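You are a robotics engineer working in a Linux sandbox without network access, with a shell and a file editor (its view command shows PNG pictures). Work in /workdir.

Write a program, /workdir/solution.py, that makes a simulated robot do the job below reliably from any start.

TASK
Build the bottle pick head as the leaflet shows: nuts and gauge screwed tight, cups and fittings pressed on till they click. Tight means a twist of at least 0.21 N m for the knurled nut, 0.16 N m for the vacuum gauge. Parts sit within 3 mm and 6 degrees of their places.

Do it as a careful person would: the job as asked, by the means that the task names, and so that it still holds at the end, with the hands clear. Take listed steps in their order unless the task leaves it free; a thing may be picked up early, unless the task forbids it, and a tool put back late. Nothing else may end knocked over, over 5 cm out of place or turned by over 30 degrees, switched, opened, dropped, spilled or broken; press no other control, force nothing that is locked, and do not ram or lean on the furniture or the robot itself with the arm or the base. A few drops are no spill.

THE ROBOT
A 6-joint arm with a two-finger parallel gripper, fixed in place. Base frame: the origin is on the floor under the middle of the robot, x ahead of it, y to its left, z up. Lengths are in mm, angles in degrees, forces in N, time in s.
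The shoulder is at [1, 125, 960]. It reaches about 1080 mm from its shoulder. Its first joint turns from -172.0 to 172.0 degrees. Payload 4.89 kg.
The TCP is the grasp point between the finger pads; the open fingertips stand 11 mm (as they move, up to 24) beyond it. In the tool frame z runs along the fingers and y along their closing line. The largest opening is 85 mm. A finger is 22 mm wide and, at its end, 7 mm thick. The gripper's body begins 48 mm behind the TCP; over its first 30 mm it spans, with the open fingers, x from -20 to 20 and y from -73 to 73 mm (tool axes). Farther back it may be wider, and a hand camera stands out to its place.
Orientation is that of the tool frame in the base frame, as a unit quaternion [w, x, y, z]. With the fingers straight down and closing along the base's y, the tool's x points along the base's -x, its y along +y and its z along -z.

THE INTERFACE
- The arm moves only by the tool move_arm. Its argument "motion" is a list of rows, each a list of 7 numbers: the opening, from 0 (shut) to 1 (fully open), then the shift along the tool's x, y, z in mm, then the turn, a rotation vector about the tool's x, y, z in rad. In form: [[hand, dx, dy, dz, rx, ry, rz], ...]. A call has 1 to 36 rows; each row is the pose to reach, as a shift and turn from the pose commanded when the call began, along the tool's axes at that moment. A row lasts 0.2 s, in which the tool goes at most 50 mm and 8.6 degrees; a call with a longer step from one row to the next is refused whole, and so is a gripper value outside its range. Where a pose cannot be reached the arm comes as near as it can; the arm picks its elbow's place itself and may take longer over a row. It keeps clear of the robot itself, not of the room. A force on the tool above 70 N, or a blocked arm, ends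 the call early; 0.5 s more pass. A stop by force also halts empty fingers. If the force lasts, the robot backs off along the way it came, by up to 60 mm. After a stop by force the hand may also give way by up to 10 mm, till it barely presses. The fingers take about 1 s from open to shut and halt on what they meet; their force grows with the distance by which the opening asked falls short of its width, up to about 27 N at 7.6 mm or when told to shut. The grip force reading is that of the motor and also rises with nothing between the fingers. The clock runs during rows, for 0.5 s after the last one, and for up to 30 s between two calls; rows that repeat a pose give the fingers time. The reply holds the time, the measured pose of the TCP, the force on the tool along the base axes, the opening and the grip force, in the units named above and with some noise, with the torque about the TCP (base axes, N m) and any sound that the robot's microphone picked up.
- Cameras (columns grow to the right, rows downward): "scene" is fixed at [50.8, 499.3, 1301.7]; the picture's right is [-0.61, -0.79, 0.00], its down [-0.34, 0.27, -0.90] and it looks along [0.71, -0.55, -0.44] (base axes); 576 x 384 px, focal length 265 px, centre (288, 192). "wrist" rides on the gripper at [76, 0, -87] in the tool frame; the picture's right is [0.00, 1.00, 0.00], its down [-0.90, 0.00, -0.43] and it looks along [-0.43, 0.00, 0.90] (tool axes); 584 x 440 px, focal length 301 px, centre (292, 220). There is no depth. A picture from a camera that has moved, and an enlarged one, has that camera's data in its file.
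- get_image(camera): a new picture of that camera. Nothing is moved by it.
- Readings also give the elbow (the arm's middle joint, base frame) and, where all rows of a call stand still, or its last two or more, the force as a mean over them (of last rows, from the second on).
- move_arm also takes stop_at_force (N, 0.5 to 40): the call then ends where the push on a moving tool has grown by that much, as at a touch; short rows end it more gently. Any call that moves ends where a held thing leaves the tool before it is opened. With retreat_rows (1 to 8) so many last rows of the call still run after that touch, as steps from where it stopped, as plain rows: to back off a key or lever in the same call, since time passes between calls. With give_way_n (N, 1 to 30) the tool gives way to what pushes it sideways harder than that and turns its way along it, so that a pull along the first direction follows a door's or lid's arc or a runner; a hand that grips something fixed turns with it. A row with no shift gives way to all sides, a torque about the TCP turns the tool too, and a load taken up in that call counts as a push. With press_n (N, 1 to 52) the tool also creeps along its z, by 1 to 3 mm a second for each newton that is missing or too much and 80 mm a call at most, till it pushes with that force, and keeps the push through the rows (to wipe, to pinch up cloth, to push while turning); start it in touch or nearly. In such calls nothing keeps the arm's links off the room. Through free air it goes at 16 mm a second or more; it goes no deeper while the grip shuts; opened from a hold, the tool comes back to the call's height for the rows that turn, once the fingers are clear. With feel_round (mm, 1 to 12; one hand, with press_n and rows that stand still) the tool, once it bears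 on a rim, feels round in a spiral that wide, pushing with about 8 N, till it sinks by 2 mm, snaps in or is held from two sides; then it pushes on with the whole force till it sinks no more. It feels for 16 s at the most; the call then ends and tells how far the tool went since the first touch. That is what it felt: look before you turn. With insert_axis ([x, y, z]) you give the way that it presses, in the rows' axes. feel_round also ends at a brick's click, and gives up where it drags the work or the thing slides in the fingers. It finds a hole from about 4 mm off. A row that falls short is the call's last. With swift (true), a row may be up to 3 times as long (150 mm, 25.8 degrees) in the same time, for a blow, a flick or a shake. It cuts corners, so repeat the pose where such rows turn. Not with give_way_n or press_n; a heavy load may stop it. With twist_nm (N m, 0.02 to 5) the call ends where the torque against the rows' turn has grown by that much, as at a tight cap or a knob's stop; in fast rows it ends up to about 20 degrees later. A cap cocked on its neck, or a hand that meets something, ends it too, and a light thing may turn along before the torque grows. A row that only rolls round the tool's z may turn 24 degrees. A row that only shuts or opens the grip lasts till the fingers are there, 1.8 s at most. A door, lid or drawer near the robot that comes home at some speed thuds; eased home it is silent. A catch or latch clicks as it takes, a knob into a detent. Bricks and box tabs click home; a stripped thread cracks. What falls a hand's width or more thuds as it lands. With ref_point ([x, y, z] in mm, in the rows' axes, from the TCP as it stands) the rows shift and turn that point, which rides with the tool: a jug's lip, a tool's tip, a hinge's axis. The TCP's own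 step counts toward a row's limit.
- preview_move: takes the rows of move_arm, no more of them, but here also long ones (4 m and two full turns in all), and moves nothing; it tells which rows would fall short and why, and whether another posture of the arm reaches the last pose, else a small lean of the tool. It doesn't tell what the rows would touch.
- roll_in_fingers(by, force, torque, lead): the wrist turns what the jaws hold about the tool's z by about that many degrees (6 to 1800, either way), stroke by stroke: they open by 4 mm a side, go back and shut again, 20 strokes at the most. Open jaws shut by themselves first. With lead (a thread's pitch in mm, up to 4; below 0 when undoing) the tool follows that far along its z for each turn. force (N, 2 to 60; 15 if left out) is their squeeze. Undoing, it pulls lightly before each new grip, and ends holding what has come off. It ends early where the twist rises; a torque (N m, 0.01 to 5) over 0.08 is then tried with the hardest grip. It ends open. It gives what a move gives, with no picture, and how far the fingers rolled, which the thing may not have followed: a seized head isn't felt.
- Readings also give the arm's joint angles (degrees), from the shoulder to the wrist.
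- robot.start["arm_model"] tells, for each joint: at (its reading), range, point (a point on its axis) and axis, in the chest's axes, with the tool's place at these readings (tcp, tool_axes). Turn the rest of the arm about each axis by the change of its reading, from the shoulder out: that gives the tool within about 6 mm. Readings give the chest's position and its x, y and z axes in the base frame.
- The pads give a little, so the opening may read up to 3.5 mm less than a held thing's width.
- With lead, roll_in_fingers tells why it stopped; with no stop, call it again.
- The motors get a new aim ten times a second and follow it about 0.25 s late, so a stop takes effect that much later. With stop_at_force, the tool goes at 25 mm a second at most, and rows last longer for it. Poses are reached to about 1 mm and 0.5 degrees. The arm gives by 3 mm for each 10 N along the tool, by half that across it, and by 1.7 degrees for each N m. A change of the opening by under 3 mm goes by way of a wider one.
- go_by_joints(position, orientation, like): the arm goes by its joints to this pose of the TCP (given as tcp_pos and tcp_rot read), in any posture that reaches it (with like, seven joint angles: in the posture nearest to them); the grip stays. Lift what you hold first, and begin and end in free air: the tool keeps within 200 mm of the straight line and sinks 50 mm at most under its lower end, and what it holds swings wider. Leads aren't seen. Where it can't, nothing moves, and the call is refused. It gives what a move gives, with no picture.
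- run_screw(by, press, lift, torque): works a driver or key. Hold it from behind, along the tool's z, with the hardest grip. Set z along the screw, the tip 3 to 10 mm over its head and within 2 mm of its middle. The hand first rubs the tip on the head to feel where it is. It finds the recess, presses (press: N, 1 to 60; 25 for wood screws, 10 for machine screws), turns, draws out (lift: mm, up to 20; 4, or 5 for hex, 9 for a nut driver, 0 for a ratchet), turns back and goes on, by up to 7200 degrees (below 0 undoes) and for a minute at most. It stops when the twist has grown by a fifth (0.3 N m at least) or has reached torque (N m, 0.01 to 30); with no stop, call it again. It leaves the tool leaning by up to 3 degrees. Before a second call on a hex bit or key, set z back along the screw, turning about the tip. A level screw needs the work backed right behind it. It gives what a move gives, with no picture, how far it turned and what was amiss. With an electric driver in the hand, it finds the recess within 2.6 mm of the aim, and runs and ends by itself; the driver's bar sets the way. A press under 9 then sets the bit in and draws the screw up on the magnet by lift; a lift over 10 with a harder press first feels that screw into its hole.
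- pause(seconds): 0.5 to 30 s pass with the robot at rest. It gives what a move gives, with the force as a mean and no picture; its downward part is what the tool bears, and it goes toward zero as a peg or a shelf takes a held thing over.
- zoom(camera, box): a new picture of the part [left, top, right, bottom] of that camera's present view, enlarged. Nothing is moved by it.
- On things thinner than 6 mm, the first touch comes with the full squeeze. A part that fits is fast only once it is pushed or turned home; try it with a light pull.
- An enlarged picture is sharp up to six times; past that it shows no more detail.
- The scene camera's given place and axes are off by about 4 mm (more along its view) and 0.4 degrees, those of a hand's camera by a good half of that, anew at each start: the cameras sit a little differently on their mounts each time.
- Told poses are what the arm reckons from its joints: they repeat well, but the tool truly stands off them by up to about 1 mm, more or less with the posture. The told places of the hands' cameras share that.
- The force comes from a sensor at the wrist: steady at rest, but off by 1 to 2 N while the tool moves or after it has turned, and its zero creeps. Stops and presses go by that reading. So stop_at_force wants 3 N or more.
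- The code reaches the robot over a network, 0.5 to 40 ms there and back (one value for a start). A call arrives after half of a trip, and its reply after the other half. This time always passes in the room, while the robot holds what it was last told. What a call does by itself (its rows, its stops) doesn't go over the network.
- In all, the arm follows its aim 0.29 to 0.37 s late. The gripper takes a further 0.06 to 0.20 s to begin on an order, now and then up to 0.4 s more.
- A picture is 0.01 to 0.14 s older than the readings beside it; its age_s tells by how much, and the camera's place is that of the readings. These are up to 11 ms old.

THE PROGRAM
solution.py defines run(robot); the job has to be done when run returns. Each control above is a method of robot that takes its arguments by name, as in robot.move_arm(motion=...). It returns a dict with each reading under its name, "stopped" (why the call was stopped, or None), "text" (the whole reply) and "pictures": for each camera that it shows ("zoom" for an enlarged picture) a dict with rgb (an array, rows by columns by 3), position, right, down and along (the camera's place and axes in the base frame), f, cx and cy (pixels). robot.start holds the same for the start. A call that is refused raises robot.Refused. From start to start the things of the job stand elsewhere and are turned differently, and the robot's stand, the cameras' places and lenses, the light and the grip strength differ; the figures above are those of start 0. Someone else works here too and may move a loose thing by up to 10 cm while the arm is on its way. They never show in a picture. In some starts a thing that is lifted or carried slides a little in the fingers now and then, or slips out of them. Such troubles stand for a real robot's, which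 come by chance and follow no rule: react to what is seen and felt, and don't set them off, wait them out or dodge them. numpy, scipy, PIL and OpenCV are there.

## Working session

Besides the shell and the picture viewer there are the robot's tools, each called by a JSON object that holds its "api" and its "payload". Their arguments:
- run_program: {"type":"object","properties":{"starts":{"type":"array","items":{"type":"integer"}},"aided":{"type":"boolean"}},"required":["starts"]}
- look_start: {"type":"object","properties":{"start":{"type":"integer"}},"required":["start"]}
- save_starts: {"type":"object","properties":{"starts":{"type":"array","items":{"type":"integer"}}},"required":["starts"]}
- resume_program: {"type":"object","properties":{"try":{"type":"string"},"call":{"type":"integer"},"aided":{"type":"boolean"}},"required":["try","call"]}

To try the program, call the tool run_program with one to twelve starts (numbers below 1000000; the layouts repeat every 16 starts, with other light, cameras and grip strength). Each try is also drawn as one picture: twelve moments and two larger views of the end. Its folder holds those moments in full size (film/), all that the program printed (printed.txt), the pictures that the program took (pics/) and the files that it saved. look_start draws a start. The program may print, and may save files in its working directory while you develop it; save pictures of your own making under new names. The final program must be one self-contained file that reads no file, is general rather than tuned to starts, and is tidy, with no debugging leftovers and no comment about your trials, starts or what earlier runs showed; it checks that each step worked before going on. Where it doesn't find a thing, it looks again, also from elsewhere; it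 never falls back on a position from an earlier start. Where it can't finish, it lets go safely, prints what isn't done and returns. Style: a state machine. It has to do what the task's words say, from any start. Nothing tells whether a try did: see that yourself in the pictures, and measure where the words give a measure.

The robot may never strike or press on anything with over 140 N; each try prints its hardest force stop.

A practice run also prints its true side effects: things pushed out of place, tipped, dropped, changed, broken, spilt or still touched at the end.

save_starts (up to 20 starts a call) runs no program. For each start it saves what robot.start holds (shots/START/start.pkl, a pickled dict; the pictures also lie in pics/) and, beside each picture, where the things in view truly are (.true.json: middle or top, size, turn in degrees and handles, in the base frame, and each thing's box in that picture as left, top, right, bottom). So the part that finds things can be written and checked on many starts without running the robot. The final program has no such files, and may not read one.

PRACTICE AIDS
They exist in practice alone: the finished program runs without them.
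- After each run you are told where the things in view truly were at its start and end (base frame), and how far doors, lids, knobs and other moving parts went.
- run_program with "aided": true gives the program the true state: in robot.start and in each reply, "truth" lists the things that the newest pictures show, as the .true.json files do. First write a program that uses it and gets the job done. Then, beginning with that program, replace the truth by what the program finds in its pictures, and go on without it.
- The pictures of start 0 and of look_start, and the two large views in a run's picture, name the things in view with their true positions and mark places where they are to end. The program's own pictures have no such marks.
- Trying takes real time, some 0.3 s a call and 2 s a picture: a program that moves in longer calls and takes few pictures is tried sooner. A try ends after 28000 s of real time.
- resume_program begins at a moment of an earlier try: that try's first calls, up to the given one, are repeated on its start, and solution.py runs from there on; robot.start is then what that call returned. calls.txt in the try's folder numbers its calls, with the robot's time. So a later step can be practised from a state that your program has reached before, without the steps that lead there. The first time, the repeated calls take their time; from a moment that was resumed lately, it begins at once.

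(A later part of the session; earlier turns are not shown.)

View /workdir/tmp/scenes1.png

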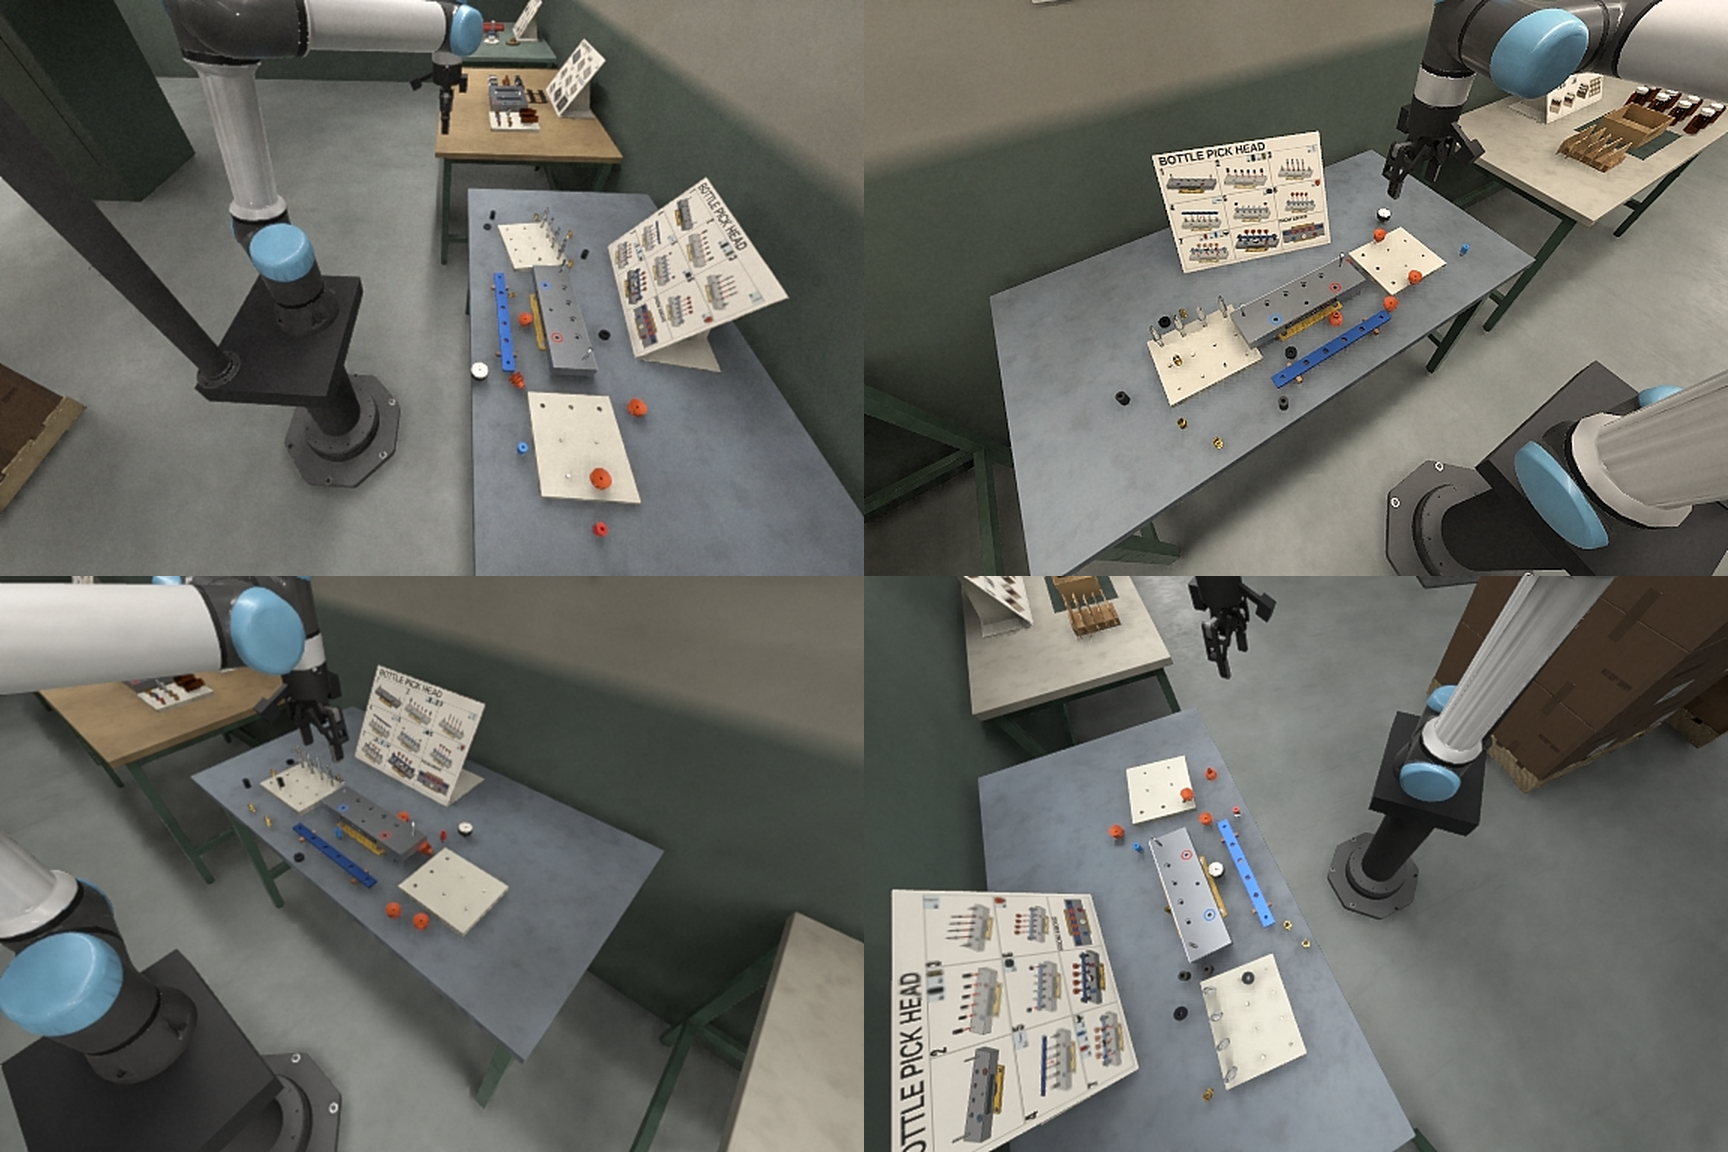

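View /workdir/tmp/scenes2.png

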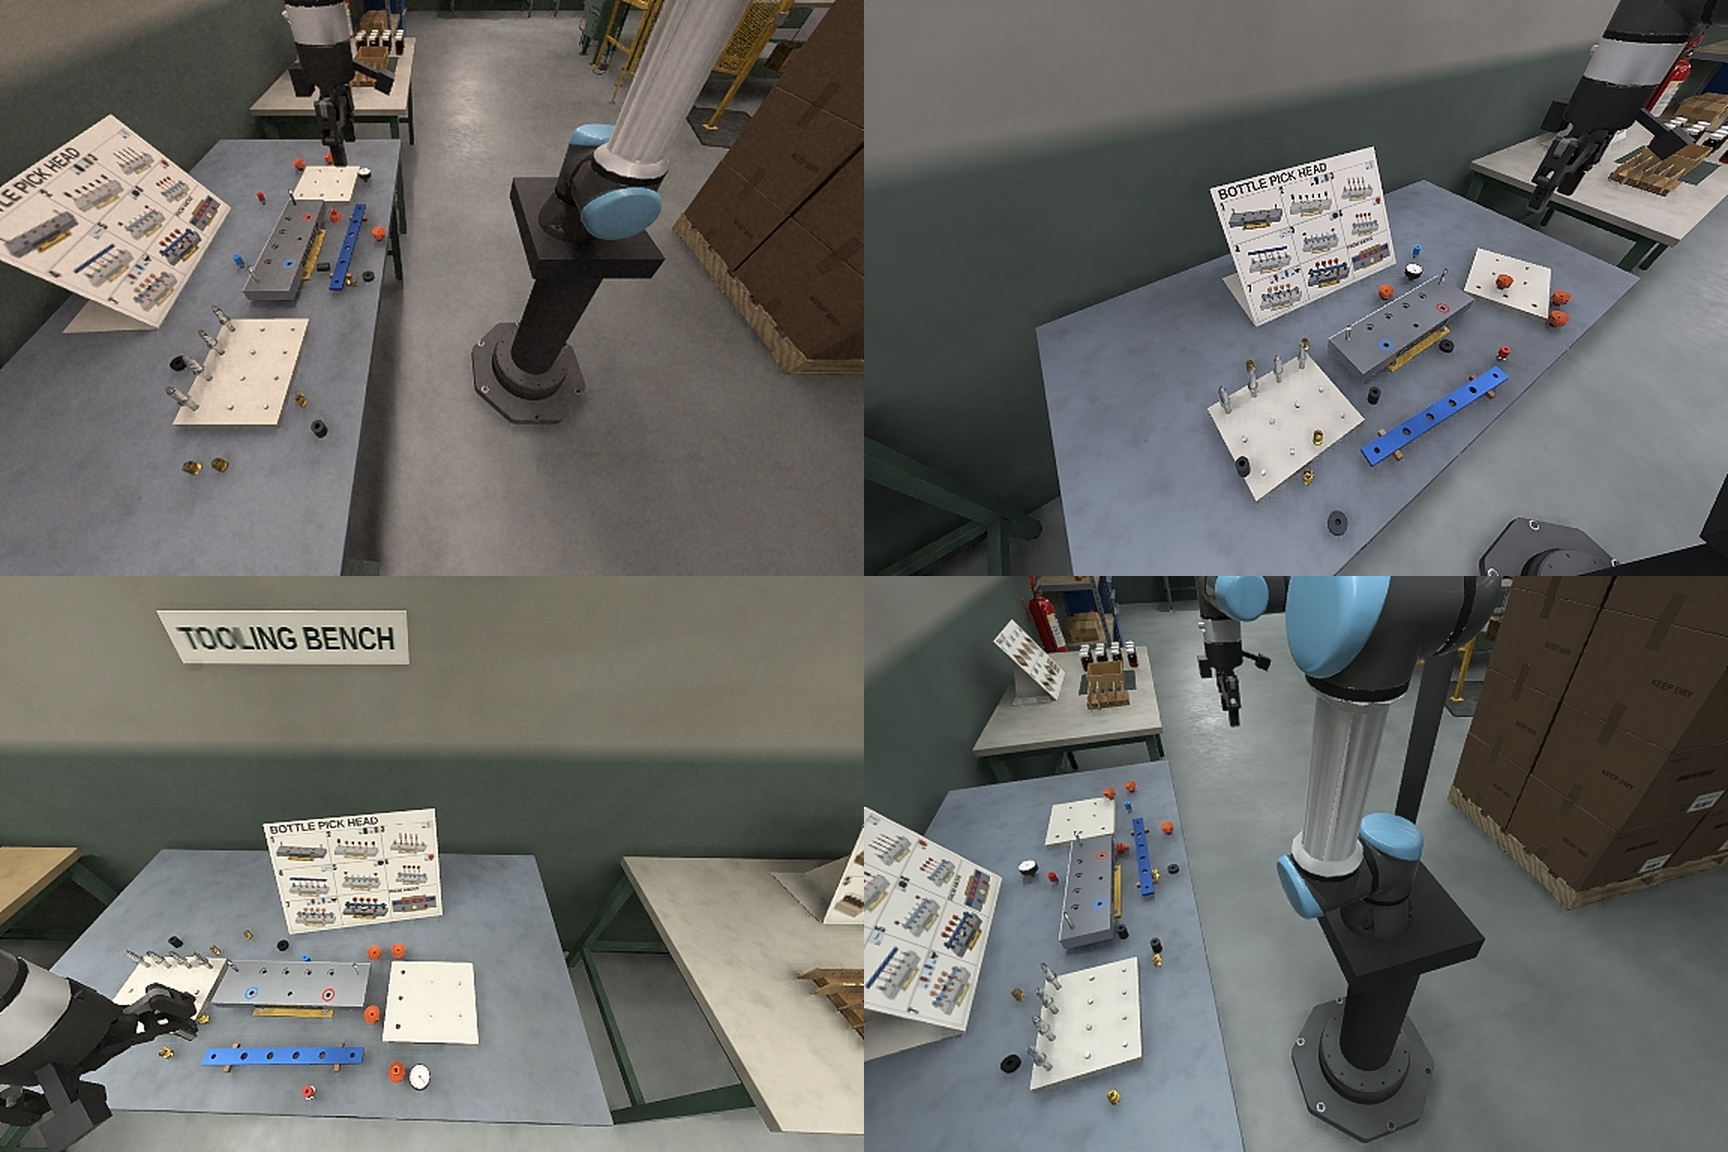

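View /workdir/tmp/scenes3.png

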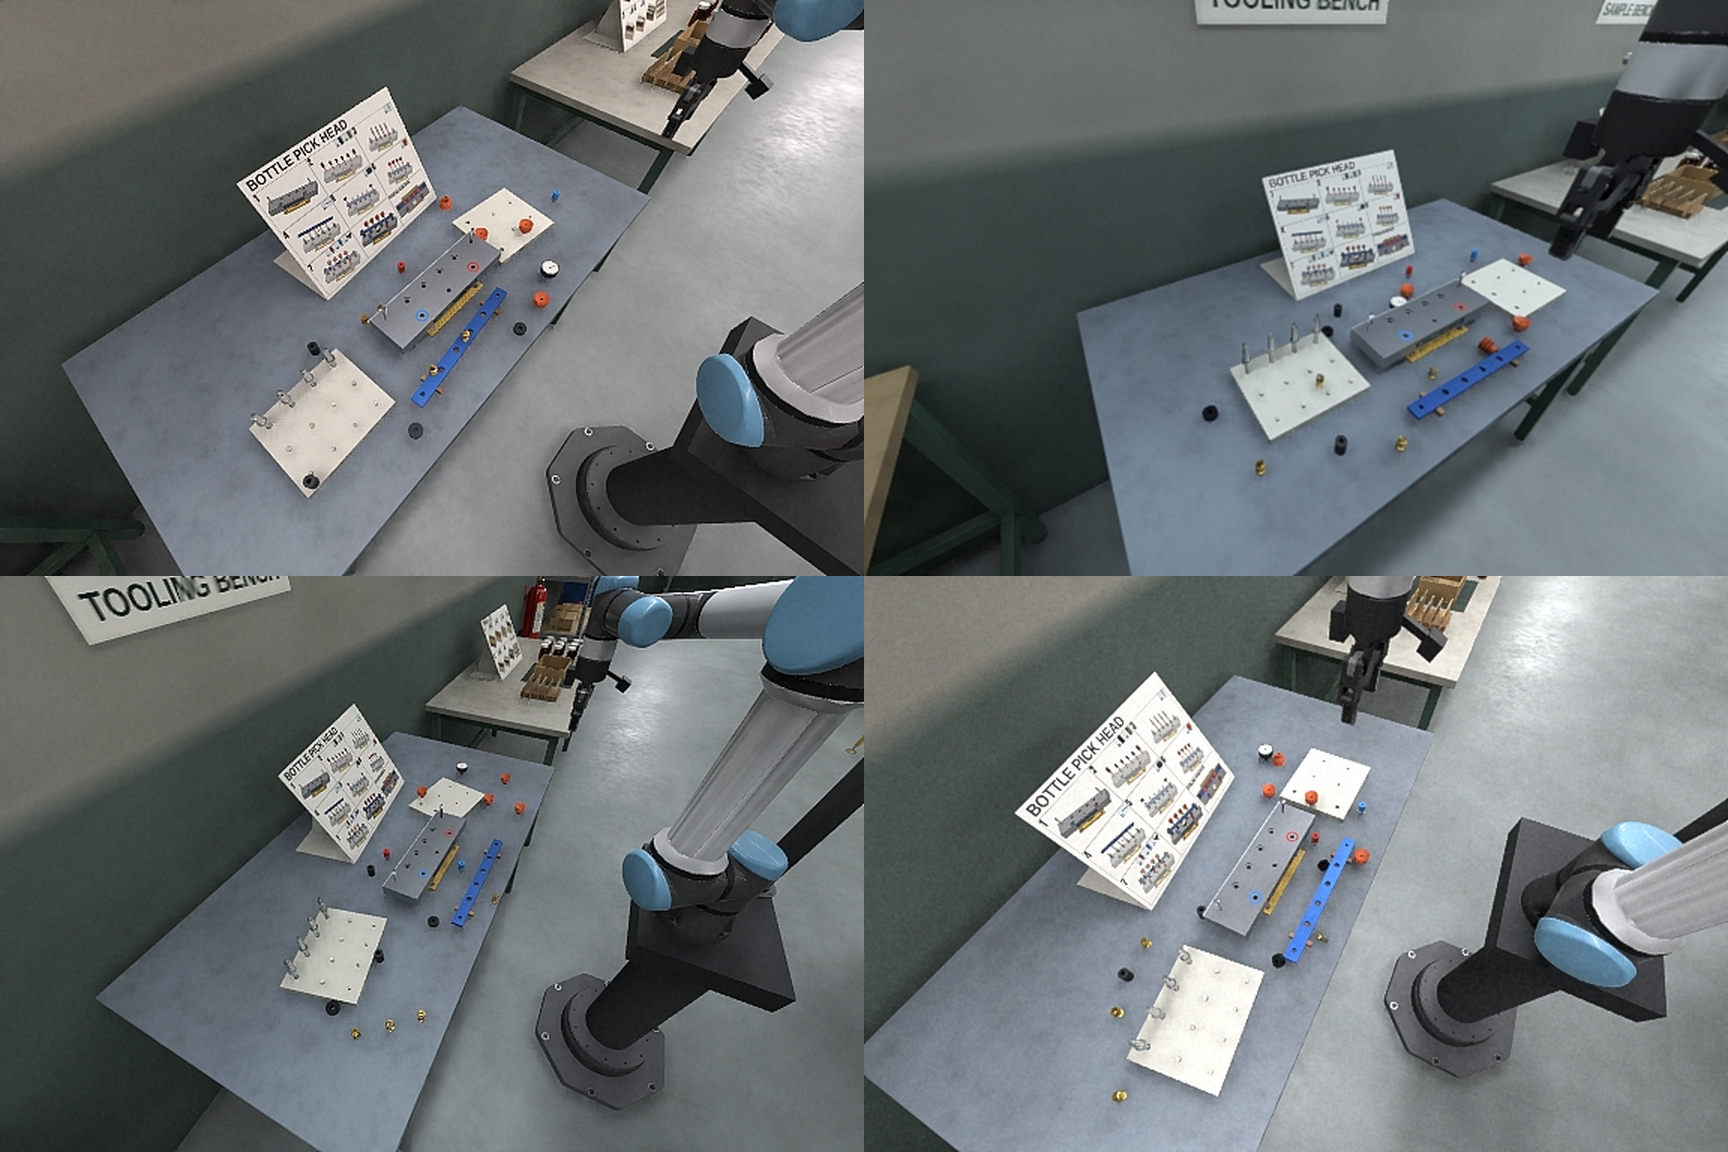

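```bash
cd /workdir && mkdir -p dev && cat > dev/base.py <<'EOF'
import numpy as np, pickle, json, time
import cv2
from scipy.spatial.transform import Rotation as Rot

def q2R(q): return Rot.from_quat([q[1],q[2],q[3],q[0]]).as_matrix()
def R2q(R):
    q=Rot.from_matrix(R).as_quat(); return [float(q[3]),float(q[0]),float(q[1]),float(q[2])]
def Rz(a): return Rot.from_euler('z',a,degrees=True).as_matrix()
def Ry(a): return Rot.from_euler('y',a,degrees=True).as_matrix()
def Rx(a): return Rot.from_euler('x',a,degrees=True).as_matrix()
DOWN=np.diag([-1.,1.,-1.])
CAM=np.array([76.,0,-87]); CAM_ALONG=np.array([-0.43,0,0.903])
def ray(p,u,v):
    d=p['along']+p['right']*(u-p['cx'])/p['f']+p['down']*(v-p['cy'])/p['f']; return d
def hit(p,u,v,z):
    d=ray(p,u,v); return p['position']+d*(z-p['position'][2])/d[2]
def proj(p,X):
    d=np.asarray(X,float)-p['position']; z=d@p['along']
    return np.stack([p['cx']+p['f']*(d@p['right'])/z,p['cy']+p['f']*(d@p['down'])/z],-1)

class Arm:
    def __init__(s,robot):
        s.r=robot; s.last=robot.start; s.hand=min(1,s.last['grip_width']/85); s.n=0
    @property
    def p(s): return np.array(s.last['tcp_pos'],float)
    @property
    def R(s): return q2R(s.last['tcp_rot'])
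    def rows(s,p,R,hand,step=40,astep=7):
        d=s.R.T@(np.asarray(p,float)-s.p); w=Rot.from_matrix(s.R.T@R).as_rotvec()
        n=int(max(1,np.ceil(np.linalg.norm(d)/step),np.ceil(np.degrees(np.linalg.norm(w))/astep)))
        return [[float(hand),*map(float,d*k/n),*map(float,w*k/n)] for k in range(1,n+1)]
    def go(s,p,R=None,hand=None,step=40,**kw):
        if R is None: R=s.R
        if hand is not None: s.hand=hand
        while True:
            rows=s.rows(p,R,s.hand,step)
            s.last=s.r.move_arm(motion=rows[:36],**kw)
            if len(rows)<=36 or s.last['stopped']: break
        return s.last
    def look(s,target,R,dist):
        c=np.asarray(target,float)-R@CAM_ALONG*dist
        return s.go(c-R@CAM,R)
EOF
python3 -c "
exec(open('dev/base.py').read())
d=pickle.load(open('shots/0/start.pkl','rb'))
p=d['pictures']['scene']
for uv in [(260,198),(158,228)]: print(hit(p,*uv,740))
w=d['pictures']['wrist']
print(hit(w,301,381,740))
for z in [780,790,800,810,820]:
    print(z,hit(w,222,292,z),hit(p,225,240,z),hit(w,117,292,z),hit(p,268,222,z))
"
cat > dev/ex1.py <<'EOF'
def run(robot):
    a=Arm(robot)
    print([m for m in dir(robot) if not m.startswith('_')])
    t=time.time()
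    R=Rz(-5)@Ry(-20)@DOWN
    r=a.look([1000,150,830],R,400)
    print(time.time()-t, r.keys(), r['text'], r['pictures'].keys())
    t=time.time()
    r=robot.get_image(camera='wrist')
    print(time.time()-t, r.keys(), r['text'], r['pictures'].keys())
    print(r.get('truth'))
    R=Rz(-5)@Ry(-10)@DOWN
    r=a.look([950,150,780],R,380)
    r=robot.get_image(camera='wrist')
    for box in [[100,0,480,290]]:
        t=time.time()
        r=robot.zoom(camera='wrist',box=box)
        z=r['pictures']['zoom']
        print(time.time()-t, r.keys(), r['text'], {k:(v if k!='rgb' else v.shape) for k,v in z.items()})
EOF
cat dev/base.py dev/ex1.py > solution.py
```

```text
[993.69545358 -68.76993621 740.        ]
[1019.97584844  370.75935381  740.        ]
[1006.68338238  366.98135551  740.        ]
780 [731.61547151 229.74397479 780.        ] [741.24388699 224.8527754  780.        ] [732.11656333  53.89877985 780.        ] [745.84134904  51.92474426 780.        ]
790 [723.53320175 232.6485908  790.        ] [728.00938657 230.11340842 790.        ] [724.02185952  61.1668002  790.        ] [732.51872399  60.50007981 790.        ]
800 [715.45093198 235.55320681 800.        ] [714.77488614 235.37404143 800.        ] [715.92715572  68.43482055 800.        ] [719.19609893  69.07541537 800.        ]
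810 [707.36866222 238.45782283 810.        ] [701.54038572 240.63467445 810.        ] [707.83245191  75.7028409  810.        ] [705.87347388  77.65075092 810.        ]
820 [699.28639245 241.36243884 820.        ] [688.3058853  245.89530747 820.        ] [699.73774811  82.97086125 820.        ] [692.55084883  86.22608647 820.        ]
```

{"api": "run_program", "payload": {"starts": [0], "aided": true}}

```text
start 0: the program ran to its end; ended at 4 s after 5 calls; force stops 0; side effects: none; picture: runs/002_start0/film.png
truly, at the start (base frame, mm): coil spring middle [603.0, 575.0, 752.0], turned -80.0 degrees; cup stem middle [803.0, 556.0, 790.0], turned -5.0 degrees; coil spring middle [788.0, 339.0, 752.0], turned 152.0 degrees; cup stem middle [798.0, 504.0, 790.0], turned -5.0 degrees; coil spring middle [884.0, 531.0, 752.0], turned 141.0 degrees; cup stem middle [793.0, 453.0, 790.0], turned -5.0 degrees; coil spring middle [675.0, 57.0, 752.0], turned 145.0 degrees; cup stem middle [788.0, 401.0, 790.0], turned -5.0 degrees; spacer sleeve middle [886.0, 465.0, 754.0], turned -27.0 degrees; spacer sleeve middle [715.0, 462.0, 772.0], turned 118.0 degrees; keeper bar middle [583.0, 189.0, 756.0], turned -95.0 degrees; suction cup middle [681.0, -302.0, 755.0], turned 72.0 degrees; suction cup middle [746.0, -283.0, 754.0], turned -23.0 degrees; suction cup middle [600.0, -193.0, 755.0], turned -8.0 degrees; suction cup middle [840.0, -249.0, 755.0], turned 38.0 degrees; knurled nut middle [557.0, 208.0, 750.0], turned 120.0 degrees
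truly, at the end (base frame, mm): coil spring middle [603.0, 575.0, 752.0], turned -80.0 degrees; cup stem middle [803.0, 556.0, 790.0], turned -5.0 degrees; coil spring middle [788.0, 339.0, 752.0], turned 152.0 degrees; cup stem middle [798.0, 504.0, 790.0], turned -5.0 degrees; coil spring middle [884.0, 531.0, 752.0], turned 141.0 degrees; cup stem middle [793.0, 453.0, 790.0], turned -5.0 degrees; cup stem middle [788.0, 401.0, 790.0], turned -5.0 degrees; spacer sleeve middle [886.0, 465.0, 754.0], turned -27.0 degrees; spacer sleeve middle [715.0, 462.0, 772.0], turned 118.0 degrees; keeper bar middle [583.0, 189.0, 756.0], turned -95.0 degrees; suction cup middle [681.0, -302.0, 755.0], turned 72.0 degrees; suction cup middle [746.0, -283.0, 754.0], turned -23.0 degrees; suction cup middle [600.0, -193.0, 755.0], turned -8.0 degrees; suction cup middle [840.0, -249.0, 755.0], turned 38.0 degrees; knurled nut middle [557.0, 208.0, 750.0], turned 120.0 degrees; blue air fitting middle [656.0, 129.0, 758.0], turned 95.0 degrees
, 556.0, 790.0], 'size': [18.0, 18.0, 92.0], 'yaw': -5.0, 'tilt': 0, 'foot_top_z': [744.0, 836.0]}, {'name': 'coil spring', 'centre': [788.0, 339.0, 752.0], 'size': [16.0, 16.0, 25.0], 'yaw': 152.0, 'tilt': 0, 'foot_top_z': [740.0, 765.0]}, {'name': 'cup stem', 'centre': [798.0, 504.0, 790.0], 'size': [18.0, 18.0, 92.0], 'yaw': -5.0, 'tilt': 0, 'foot_top_z': [744.0, 836.0]}, {'name': 'coil spring', 'centre': [884.0, 531.0, 752.0], 'size': [16.0, 16.0, 25.0], 'yaw': 141.0, 'tilt': 0, 'foot_top_z': [740.0, 765.0]}, {'name': 'cup stem', 'centre': [793.0, 453.0, 790.0], 'size': [18.0, 18.0, 92.0], 'yaw': -5.0, 'tilt': 0, 'foot_top_z': [744.0, 836.0]}, {'name': 'cup stem', 'centre': [788.0, 401.0, 790.0], 'size': [18.0, 18.0, 92.0], 'yaw': -5.0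, 'tilt': 0, 'foot_top_z': [744.0, 836.0]}, {'name': 'spacer sleeve', 'centre': [886.0, 465.0, 754.0], 'size': [20.0, 20.0, 28.0], 'yaw': -27.0, 'tilt': 0, 'foot_top_z': [740.0, 768.0]}, {'name': 'spacer sleeve', 'centre': [715.0, 462.0, 772.0], 'size': [20.0, 20.0, 28.0], 'yaw': 118.0, 'tilt': 0, 'foot_top_z': [758.0, 786.0]}, {'name': 'keeper bar', 'centre': [583.0, 189.0, 756.0], 'size': [320.0, 28.0, 8.0], 'yaw': -95.0, 'tilt': 0, 'foot_top_z': [752.0, 760.0]}, {'name': 'suction cup', 'centre': [681.0, -302.0, 755.0], 'size': [33.0, 33.0, 30.0], 'yaw': 72.0, 'tilt': 0, 'foot_top_z': [740.0, 769.0]}, {'name': 'suction cup', 'centre': [746.0, -283.0, 754.0], 'size': [33.0, 33.0, 30.0], 'yaw': -23.0, 'tilt': 58, 'foot_top_z': [727.0, 781.0]}, {'name': 'suction cup', 'centre': [600.0, -193.0, 755.0], 'size': [33.0, 33.0, 30.0], 'yaw': -8.0, 'tilt': 0, 'foot_top_z': [740.0, 769.0]}, {'name': 'suction cup', 'centre': [840.0, -249.0, 755.0], 'size': [33.0, 33.0, 30.0], 'yaw': 38.0, 'tilt': 0, 'foot_top_z': [740.0, 769.0]}, {'name': 'knurled nut', 'centre': [557.0, 208.0, 750.0], 'size': [28.0, 28.0, 14.0], 'yaw': 120.0, 'tilt': 35, 'foot_top_z': [734.0, 766.0]}, {'name': 'blue air fitting', 'centre': [656.0, 129.0, 758.0], 'size': [18.0, 18.0, 36.0], 'yaw': 95.0, 'tilt': 0, 'foot_top_z': [740.0, 776.0]}]
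0.4136545658111572 dict_keys(['stopped', 'text', '1.52 times; it has an f, cx and cy of its own', 'truth', 'pictures']) 1.52 times; it has an f, cx and cy of its own {'position': array([ 730.2,  170.8, 1089.8]), 'right': array([8.560e-02, 9.964e-01, 9.000e-04]), 'down': array([ 0.8079, -0.0699,  0.5851]), 'along': array([ 0.5831, -0.0493, -0.8109]), 'f': 456.9, 'cx': 295.0, 'cy': 333.8, 'age_s': 0.046, 'rgb': (440, 584, 3)}
```

```bash
cd /workdir && ls -R runs/002_start0 | head -40; cut -c1-900 runs/002_start0/printed.txt | head -30; cat runs/002_start0/calls.txt | cut -c1-200
```

```text
runs/002_start0:
calls.txt
film
film.png
pics
printed.txt
solution.py

runs/002_start0/film:
00_0s.png
01_0s.png
02_0s.png
03_0s.png
04_0s.png
05_0s.png
06_4s.png
07_4s.png
08_4s.png
09_4s.png
10_4s.png
11_4s.png

runs/002_start0/pics:
000_scene.json
000_scene.png
000_wrist.json
000_wrist.png
002_wrist.json
002_wrist.png
004_wrist.json
004_wrist.png
005_zoom.json
005_zoom.png
['Refused', 'start']
0.9347476959228516 dict_keys(['stopped', 'text', 't', 'tcp_pos', 'tcp_rot', 'wrist_force', 'wrist_torque', 'grip_width', 'grasp_force', 'joint angles', 'elbow', "joints allow a turn about the tool's z of", 'chest position', 'chest axes', 'truth', 'pictures']) t: 2.9
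tcp_pos: [816.3, 165.3, 1055.2]
tcp_rot: [0.173, 0.042, 0.984, -0.008]
wrist_force: [-0.5, 0.0, -0.4]
wrist_torque: [-0.01, -0.09, -0.04]
grip_width: 85.3
grasp_force: 0.1
joint angles: [3.2, 29.0, 0.0, 73.2, 121.8, 92.8, 7.7]
elbow: [265.0, 19.1, 1331.9]
joints allow a turn about the tool's z of: [160.0, -180.0]
chest position: [-0.1, -0.0, 960.1]
chest axes: [[1.0, -0.0001, 0.0], [0.0001, 1.0, 0.0], [0.0, 0.0, 1.0]] dict_keys([])
0.5049383640289307 dict_keys(['stopped', 'text', 'taken', 'truth', 'pictures']) taken dict_keys(['wrist'])
[{'name': 'coil spring', 'centre': [603.0, 575.0, 752.0], 'size': [16.0, 16.0, 25.0], 'yaw': -80.0, 'tilt': 0, 'foot_top_z': [740.0, 765.0]}, {'name': 'cup stem', 'centre': [803.0, 556.0, 790.0], 'size': [18.0, 18.0, 92.0], 'yaw': -5.0, 'tilt': 0, 'foot_top_z': [744.0, 836.0]}, {'name': 'coil spring', 'centre': [788.0, 339.0, 752.0], 'size': [16.0, 16.0, 25.0], 'yaw': 152.0, 'tilt': 0, 'foot_top_z': [740.0, 765.0]}, {'name': 'cup stem', 'centre': [798.0, 504.0, 790.0], 'size': [18.0, 18.0, 92.0], 'yaw': -5.0, 'tilt': 0, 'foot_top_z': [744.0, 836.0]}, {'name': 'coil spring', 'centre': [884.0, 531.0, 752.0], 'size': [16.0, 16.0, 25.0], 'yaw': 141.0, 'tilt': 0, 'foot_top_z': [740.0, 765.0]}, {'name': 'cup stem', 'centre': [793.0, 453.0, 790.0], 'size': [18.0, 18.0, 92.0], 'yaw': -5.0, 'tilt': 0, 'foot_top_z': [744.0, 836.0]}, {'name': 'cup stem', 'centre': [788.0, 401.0, 790.0], 'size': [18
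0.4136545658111572 dict_keys(['stopped', 'text', '1.52 times; it has an f, cx and cy of its own', 'truth', 'pictures']) 1.52 times; it has an f, cx and cy of its own {'position': array([ 730.2,  170.8, 1089.8]), 'right': array([8.560e-02, 9.964e-01, 9.000e-04]), 'down': array([ 0.8079, -0.0699,  0.5851]), 'along': array([ 0.5831, -0.0493, -0.8109]), 'f': 456.9, 'cx': 295.0, 'cy': 333.8, 'age_s': 0.046, 'rgb': (440, 584, 3)}
1 2.9 s move_arm
2 3.0 s get_image
3 4.0 s move_arm
4 4.1 s get_image
5 4.1 s zoom
```

View /workdir/runs/002_start0/pics/002_wrist.png

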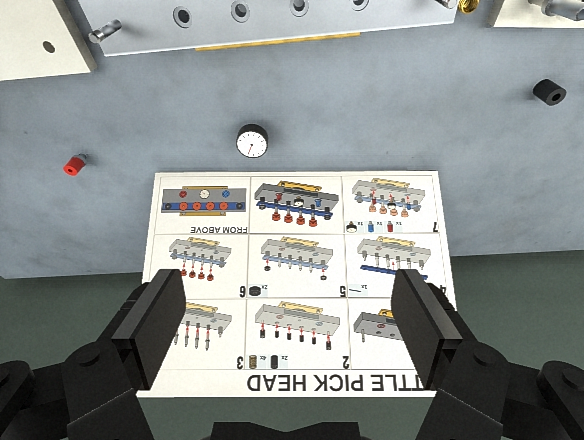

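```bash
cd /workdir && cat > dev/ex1.py <<'EOF'
from PIL import Image
def zoom_at(robot,p,X,k):
    u,v=proj(p,X); w,h=292/k,220/k
    u=np.clip(u,w,584-w); v=np.clip(v,h,440-h)
    return robot.zoom(camera='wrist',box=[int(u-w),int(v-h),int(u+w),int(v+h)])
def run(robot):
    a=Arm(robot)
    R=Rz(-5)@Ry(-32)@DOWN
    r=a.look([1050,150,880],R,400)
    r=robot.get_image(camera='wrist')
    for i,box in enumerate([[110,100,300,243],[280,100,470,243],[110,190,300,333],[280,190,470,333]]):
        r=robot.zoom(camera='wrist',box=box)
    R=Rz(-5)@Ry(-45)@DOWN
    r=a.look([1090,150,1000],R,380)
    r=robot.get_image(camera='wrist')
    for i,box in enumerate([[90,100,300,258],[280,100,490,258]]):
        r=robot.zoom(camera='wrist',box=box)
    out={}
    for name,X in dict(spring=[603,575,752],stem=[788,401,790],sleeve=[715,462,772],nut=[557,208,750],cup=[600,-193,755],cupt=[746,-283,754],blue=[656,129,758],gauge=[925,70,765],man=[745,150,800]).items():
        for tilt in [25,-25]:
            R=Rz(0)@Ry(tilt)@DOWN
            a.go(a.p+[0,0,max(0,980-a.p[2])])
            c=np.asarray(X,float)-R@Ry(12)@CAM_ALONG*300
            a.go(c-R@CAM,R)
            print(name,a.p,a.last['stopped'])
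            p=robot.get_image(camera='wrist')['pictures']['wrist']
            z=zoom_at(robot,p,X,3.5 if name=='stem' else 1.5 if name=='man' else 6)
            out[name,tilt]=(p,z['pictures']['zoom'],z['truth'])
    pickle.dump(out,open('ex.pkl','wb'))
EOF
cat dev/base.py dev/ex1.py > solution.py
```

```text
(no output)
```

{"api": "run_program", "payload": {"starts": [0], "aided": true}}

```text
start 0: the program ran to its end; ended at 65 s after 82 calls; force stops 0; side effects: none; picture: runs/003_start0/film.png
truly, at the start (base frame, mm): coil spring middle [603.0, 575.0, 752.0], turned -80.0 degrees; cup stem middle [803.0, 556.0, 790.0], turned -5.0 degrees; coil spring middle [788.0, 339.0, 752.0], turned 152.0 degrees; cup stem middle [798.0, 504.0, 790.0], turned -5.0 degrees; coil spring middle [884.0, 531.0, 752.0], turned 141.0 degrees; cup stem middle [793.0, 453.0, 790.0], turned -5.0 degrees; coil spring middle [675.0, 57.0, 752.0], turned 145.0 degrees; cup stem middle [788.0, 401.0, 790.0], turned -5.0 degrees; spacer sleeve middle [886.0, 465.0, 754.0], turned -27.0 degrees; spacer sleeve middle [715.0, 462.0, 772.0], turned 118.0 degrees; keeper bar middle [583.0, 189.0, 756.0], turned -95.0 degrees; suction cup middle [681.0, -302.0, 755.0], turned 72.0 degrees; suction cup middle [746.0, -283.0, 754.0], turned -23.0 degrees; suction cup middle [600.0, -193.0, 755.0], turned -8.0 degrees; suction cup middle [840.0, -249.0, 755.0], turned 38.0 degrees; knurled nut middle [557.0, 208.0, 750.0], turned 120.0 degrees
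truly, at the end (base frame, mm): coil spring middle [603.0, 575.0, 752.0], turned -80.0 degrees; cup stem middle [803.0, 556.0, 790.0], turned -5.0 degrees; coil spring middle [788.0, 339.0, 752.0], turned 152.0 degrees; cup stem middle [798.0, 504.0, 790.0], turned -5.0 degrees; coil spring middle [884.0, 531.0, 752.0], turned 141.0 degrees; cup stem middle [793.0, 453.0, 790.0], turned -5.0 degrees; coil spring middle [675.0, 57.0, 752.0], turned 145.0 degrees; cup stem middle [788.0, 401.0, 790.0], turned -5.0 degrees; spacer sleeve middle [886.0, 465.0, 754.0], turned -27.0 degrees; spacer sleeve middle [715.0, 462.0, 772.0], turned 118.0 degrees; keeper bar middle [583.0, 189.0, 756.0], turned -95.0 degrees; suction cup middle [681.0, -302.0, 755.0], turned 72.0 degrees; suction cup middle [746.0, -283.0, 754.0], turned -23.0 degrees; suction cup middle [600.0, -193.0, 755.0], turned -8.0 degrees; suction cup middle [840.0, -249.0, 755.0], turned 38.0 degrees; knurled nut middle [557.0, 208.0, 750.0], turned 120.0 degrees
spring [715.6 514.6 961.6] None
spring [521.4 574.1 940.6] None
stem [772.9 452.  975.3] None
stem [708.  402.2 978.5] None
sleeve [778.6 444.4 961.8] None
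sleeve [633.6 461.9 961.3] None
nut [649.4 207.8 934.4] None
nut [476.2 208.5 938.3] None
cup [ 692.7 -193.6  938.2] None
cup [ 519.  -192.8  943.9] None
cupt [ 813.5 -276.8  939.3] None
cupt [ 664.5 -282.7  942.7] None
blue [747.7 129.3 940.9] None
blue [575.1 129.2 946.2] None
gauge [893.9  85.4 956.5] None
gauge [844.1  70.3 953.8] None
man [837.2 141.5 982.5] None
man [663.4 149.1 988.7] None
```

```bash
cd /workdir && ls runs/003_start0/pics/*.png | head -14 && cat > dev/mont.py <<'EOF'
import sys
from PIL import Image, ImageDraw
def mont(files,out,cols=3,scale=1.0,rot=0,labels=None):
    ims=[(Image.open(f) if isinstance(f,str) else Image.fromarray(f)).convert('RGB') for f in files]
    ims=[im.rotate(rot) if rot else im for im in ims]
    w,h=int(ims[0].width*scale),int(ims[0].height*scale)
    rows=(len(ims)+cols-1)//cols
    M=Image.new('RGB',(w*cols,h*rows))
    for i,im in enumerate(ims):
        im=im.resize((w,h),Image.LANCZOS)
        lab=labels[i] if labels else (files[i].split('/')[-1] if isinstance(files[i],str) else str(i))
        d=ImageDraw.Draw(im); d.rectangle([0,0,6*len(lab)+4,12],fill='black'); d.text((2,0),lab,fill='yellow')
        M.paste(im,((i%cols)*w,(i//cols)*h))
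    M.save(out)
if __name__=='__main__':
    mont(sys.argv[5:],sys.argv[1],int(sys.argv[2]),float(sys.argv[3]),int(sys.argv[4]))
EOF
python3 dev/mont.py tmp/m.png 3 1 180 $(ls runs/003_start0/pics/*.png | sed -n 3,10p)
```

```text
runs/003_start0/pics/000_scene.png
runs/003_start0/pics/000_wrist.png
runs/003_start0/pics/002_wrist.png
runs/003_start0/pics/003_zoom.png
runs/003_start0/pics/004_zoom.png
runs/003_start0/pics/005_zoom.png
runs/003_start0/pics/006_zoom.png
runs/003_start0/pics/008_wrist.png
runs/003_start0/pics/009_zoom.png
runs/003_start0/pics/010_zoom.png
runs/003_start0/pics/014_wrist.png
runs/003_start0/pics/015_zoom.png
runs/003_start0/pics/018_wrist.png
runs/003_start0/pics/019_zoom.png
```

View /workdir/tmp/m.png

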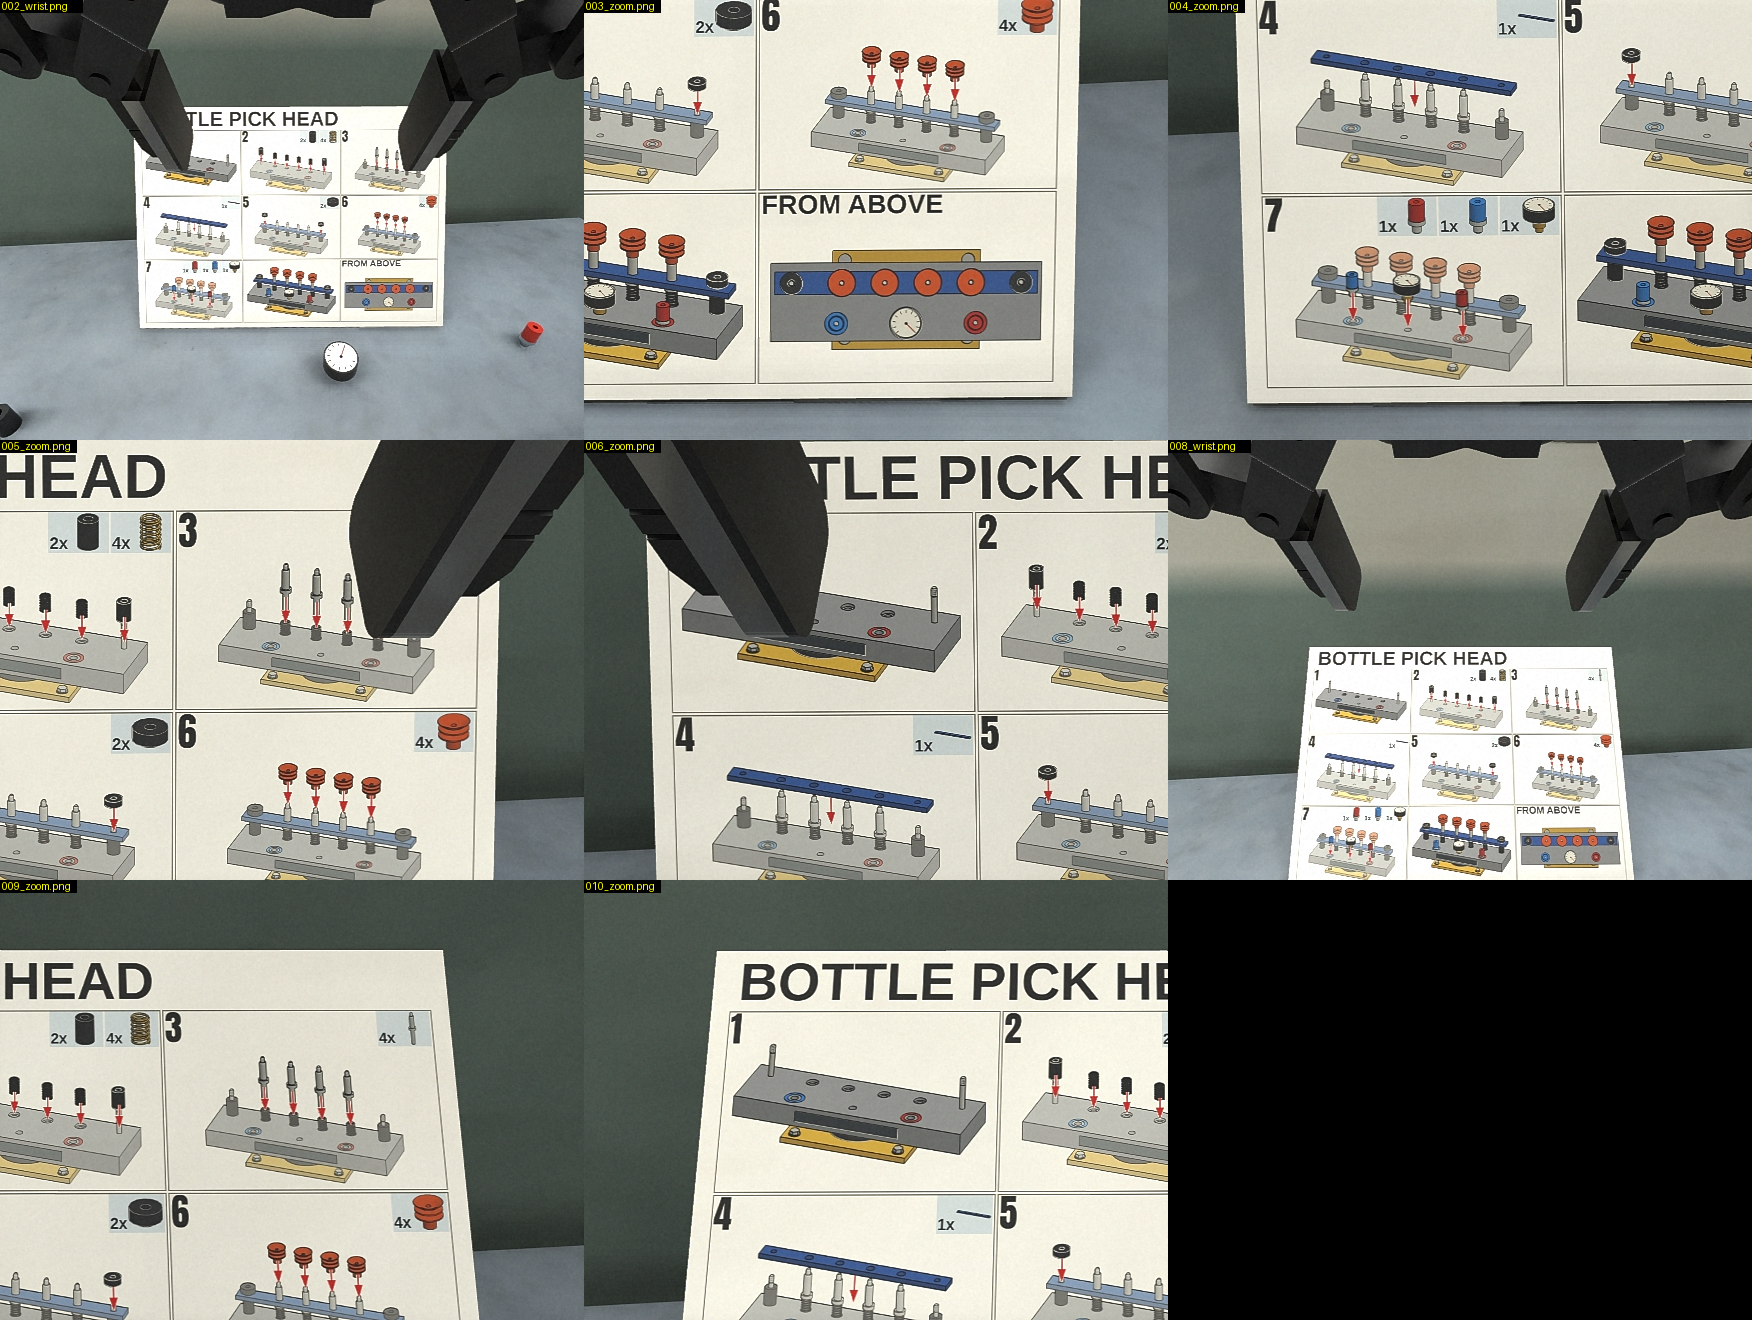

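```bash
cd /workdir && python3 -c "
import pickle,sys
sys.path.insert(0,'dev')
from mont import mont
d=pickle.load(open('runs/003_start0/ex.pkl','rb'))
ks=list(d)
mont([d[k][1]['rgb'] for k in ks if k[1]==-25],'tmp/m.png',3,1,180,[str(k) for k in ks if k[1]==-25])
mont([d[k][1]['rgb'] for k in ks if k[1]==25],'tmp/m2.png',3,1,180,[str(k) for k in ks if k[1]==25])
"
```

```text
(no output)
```

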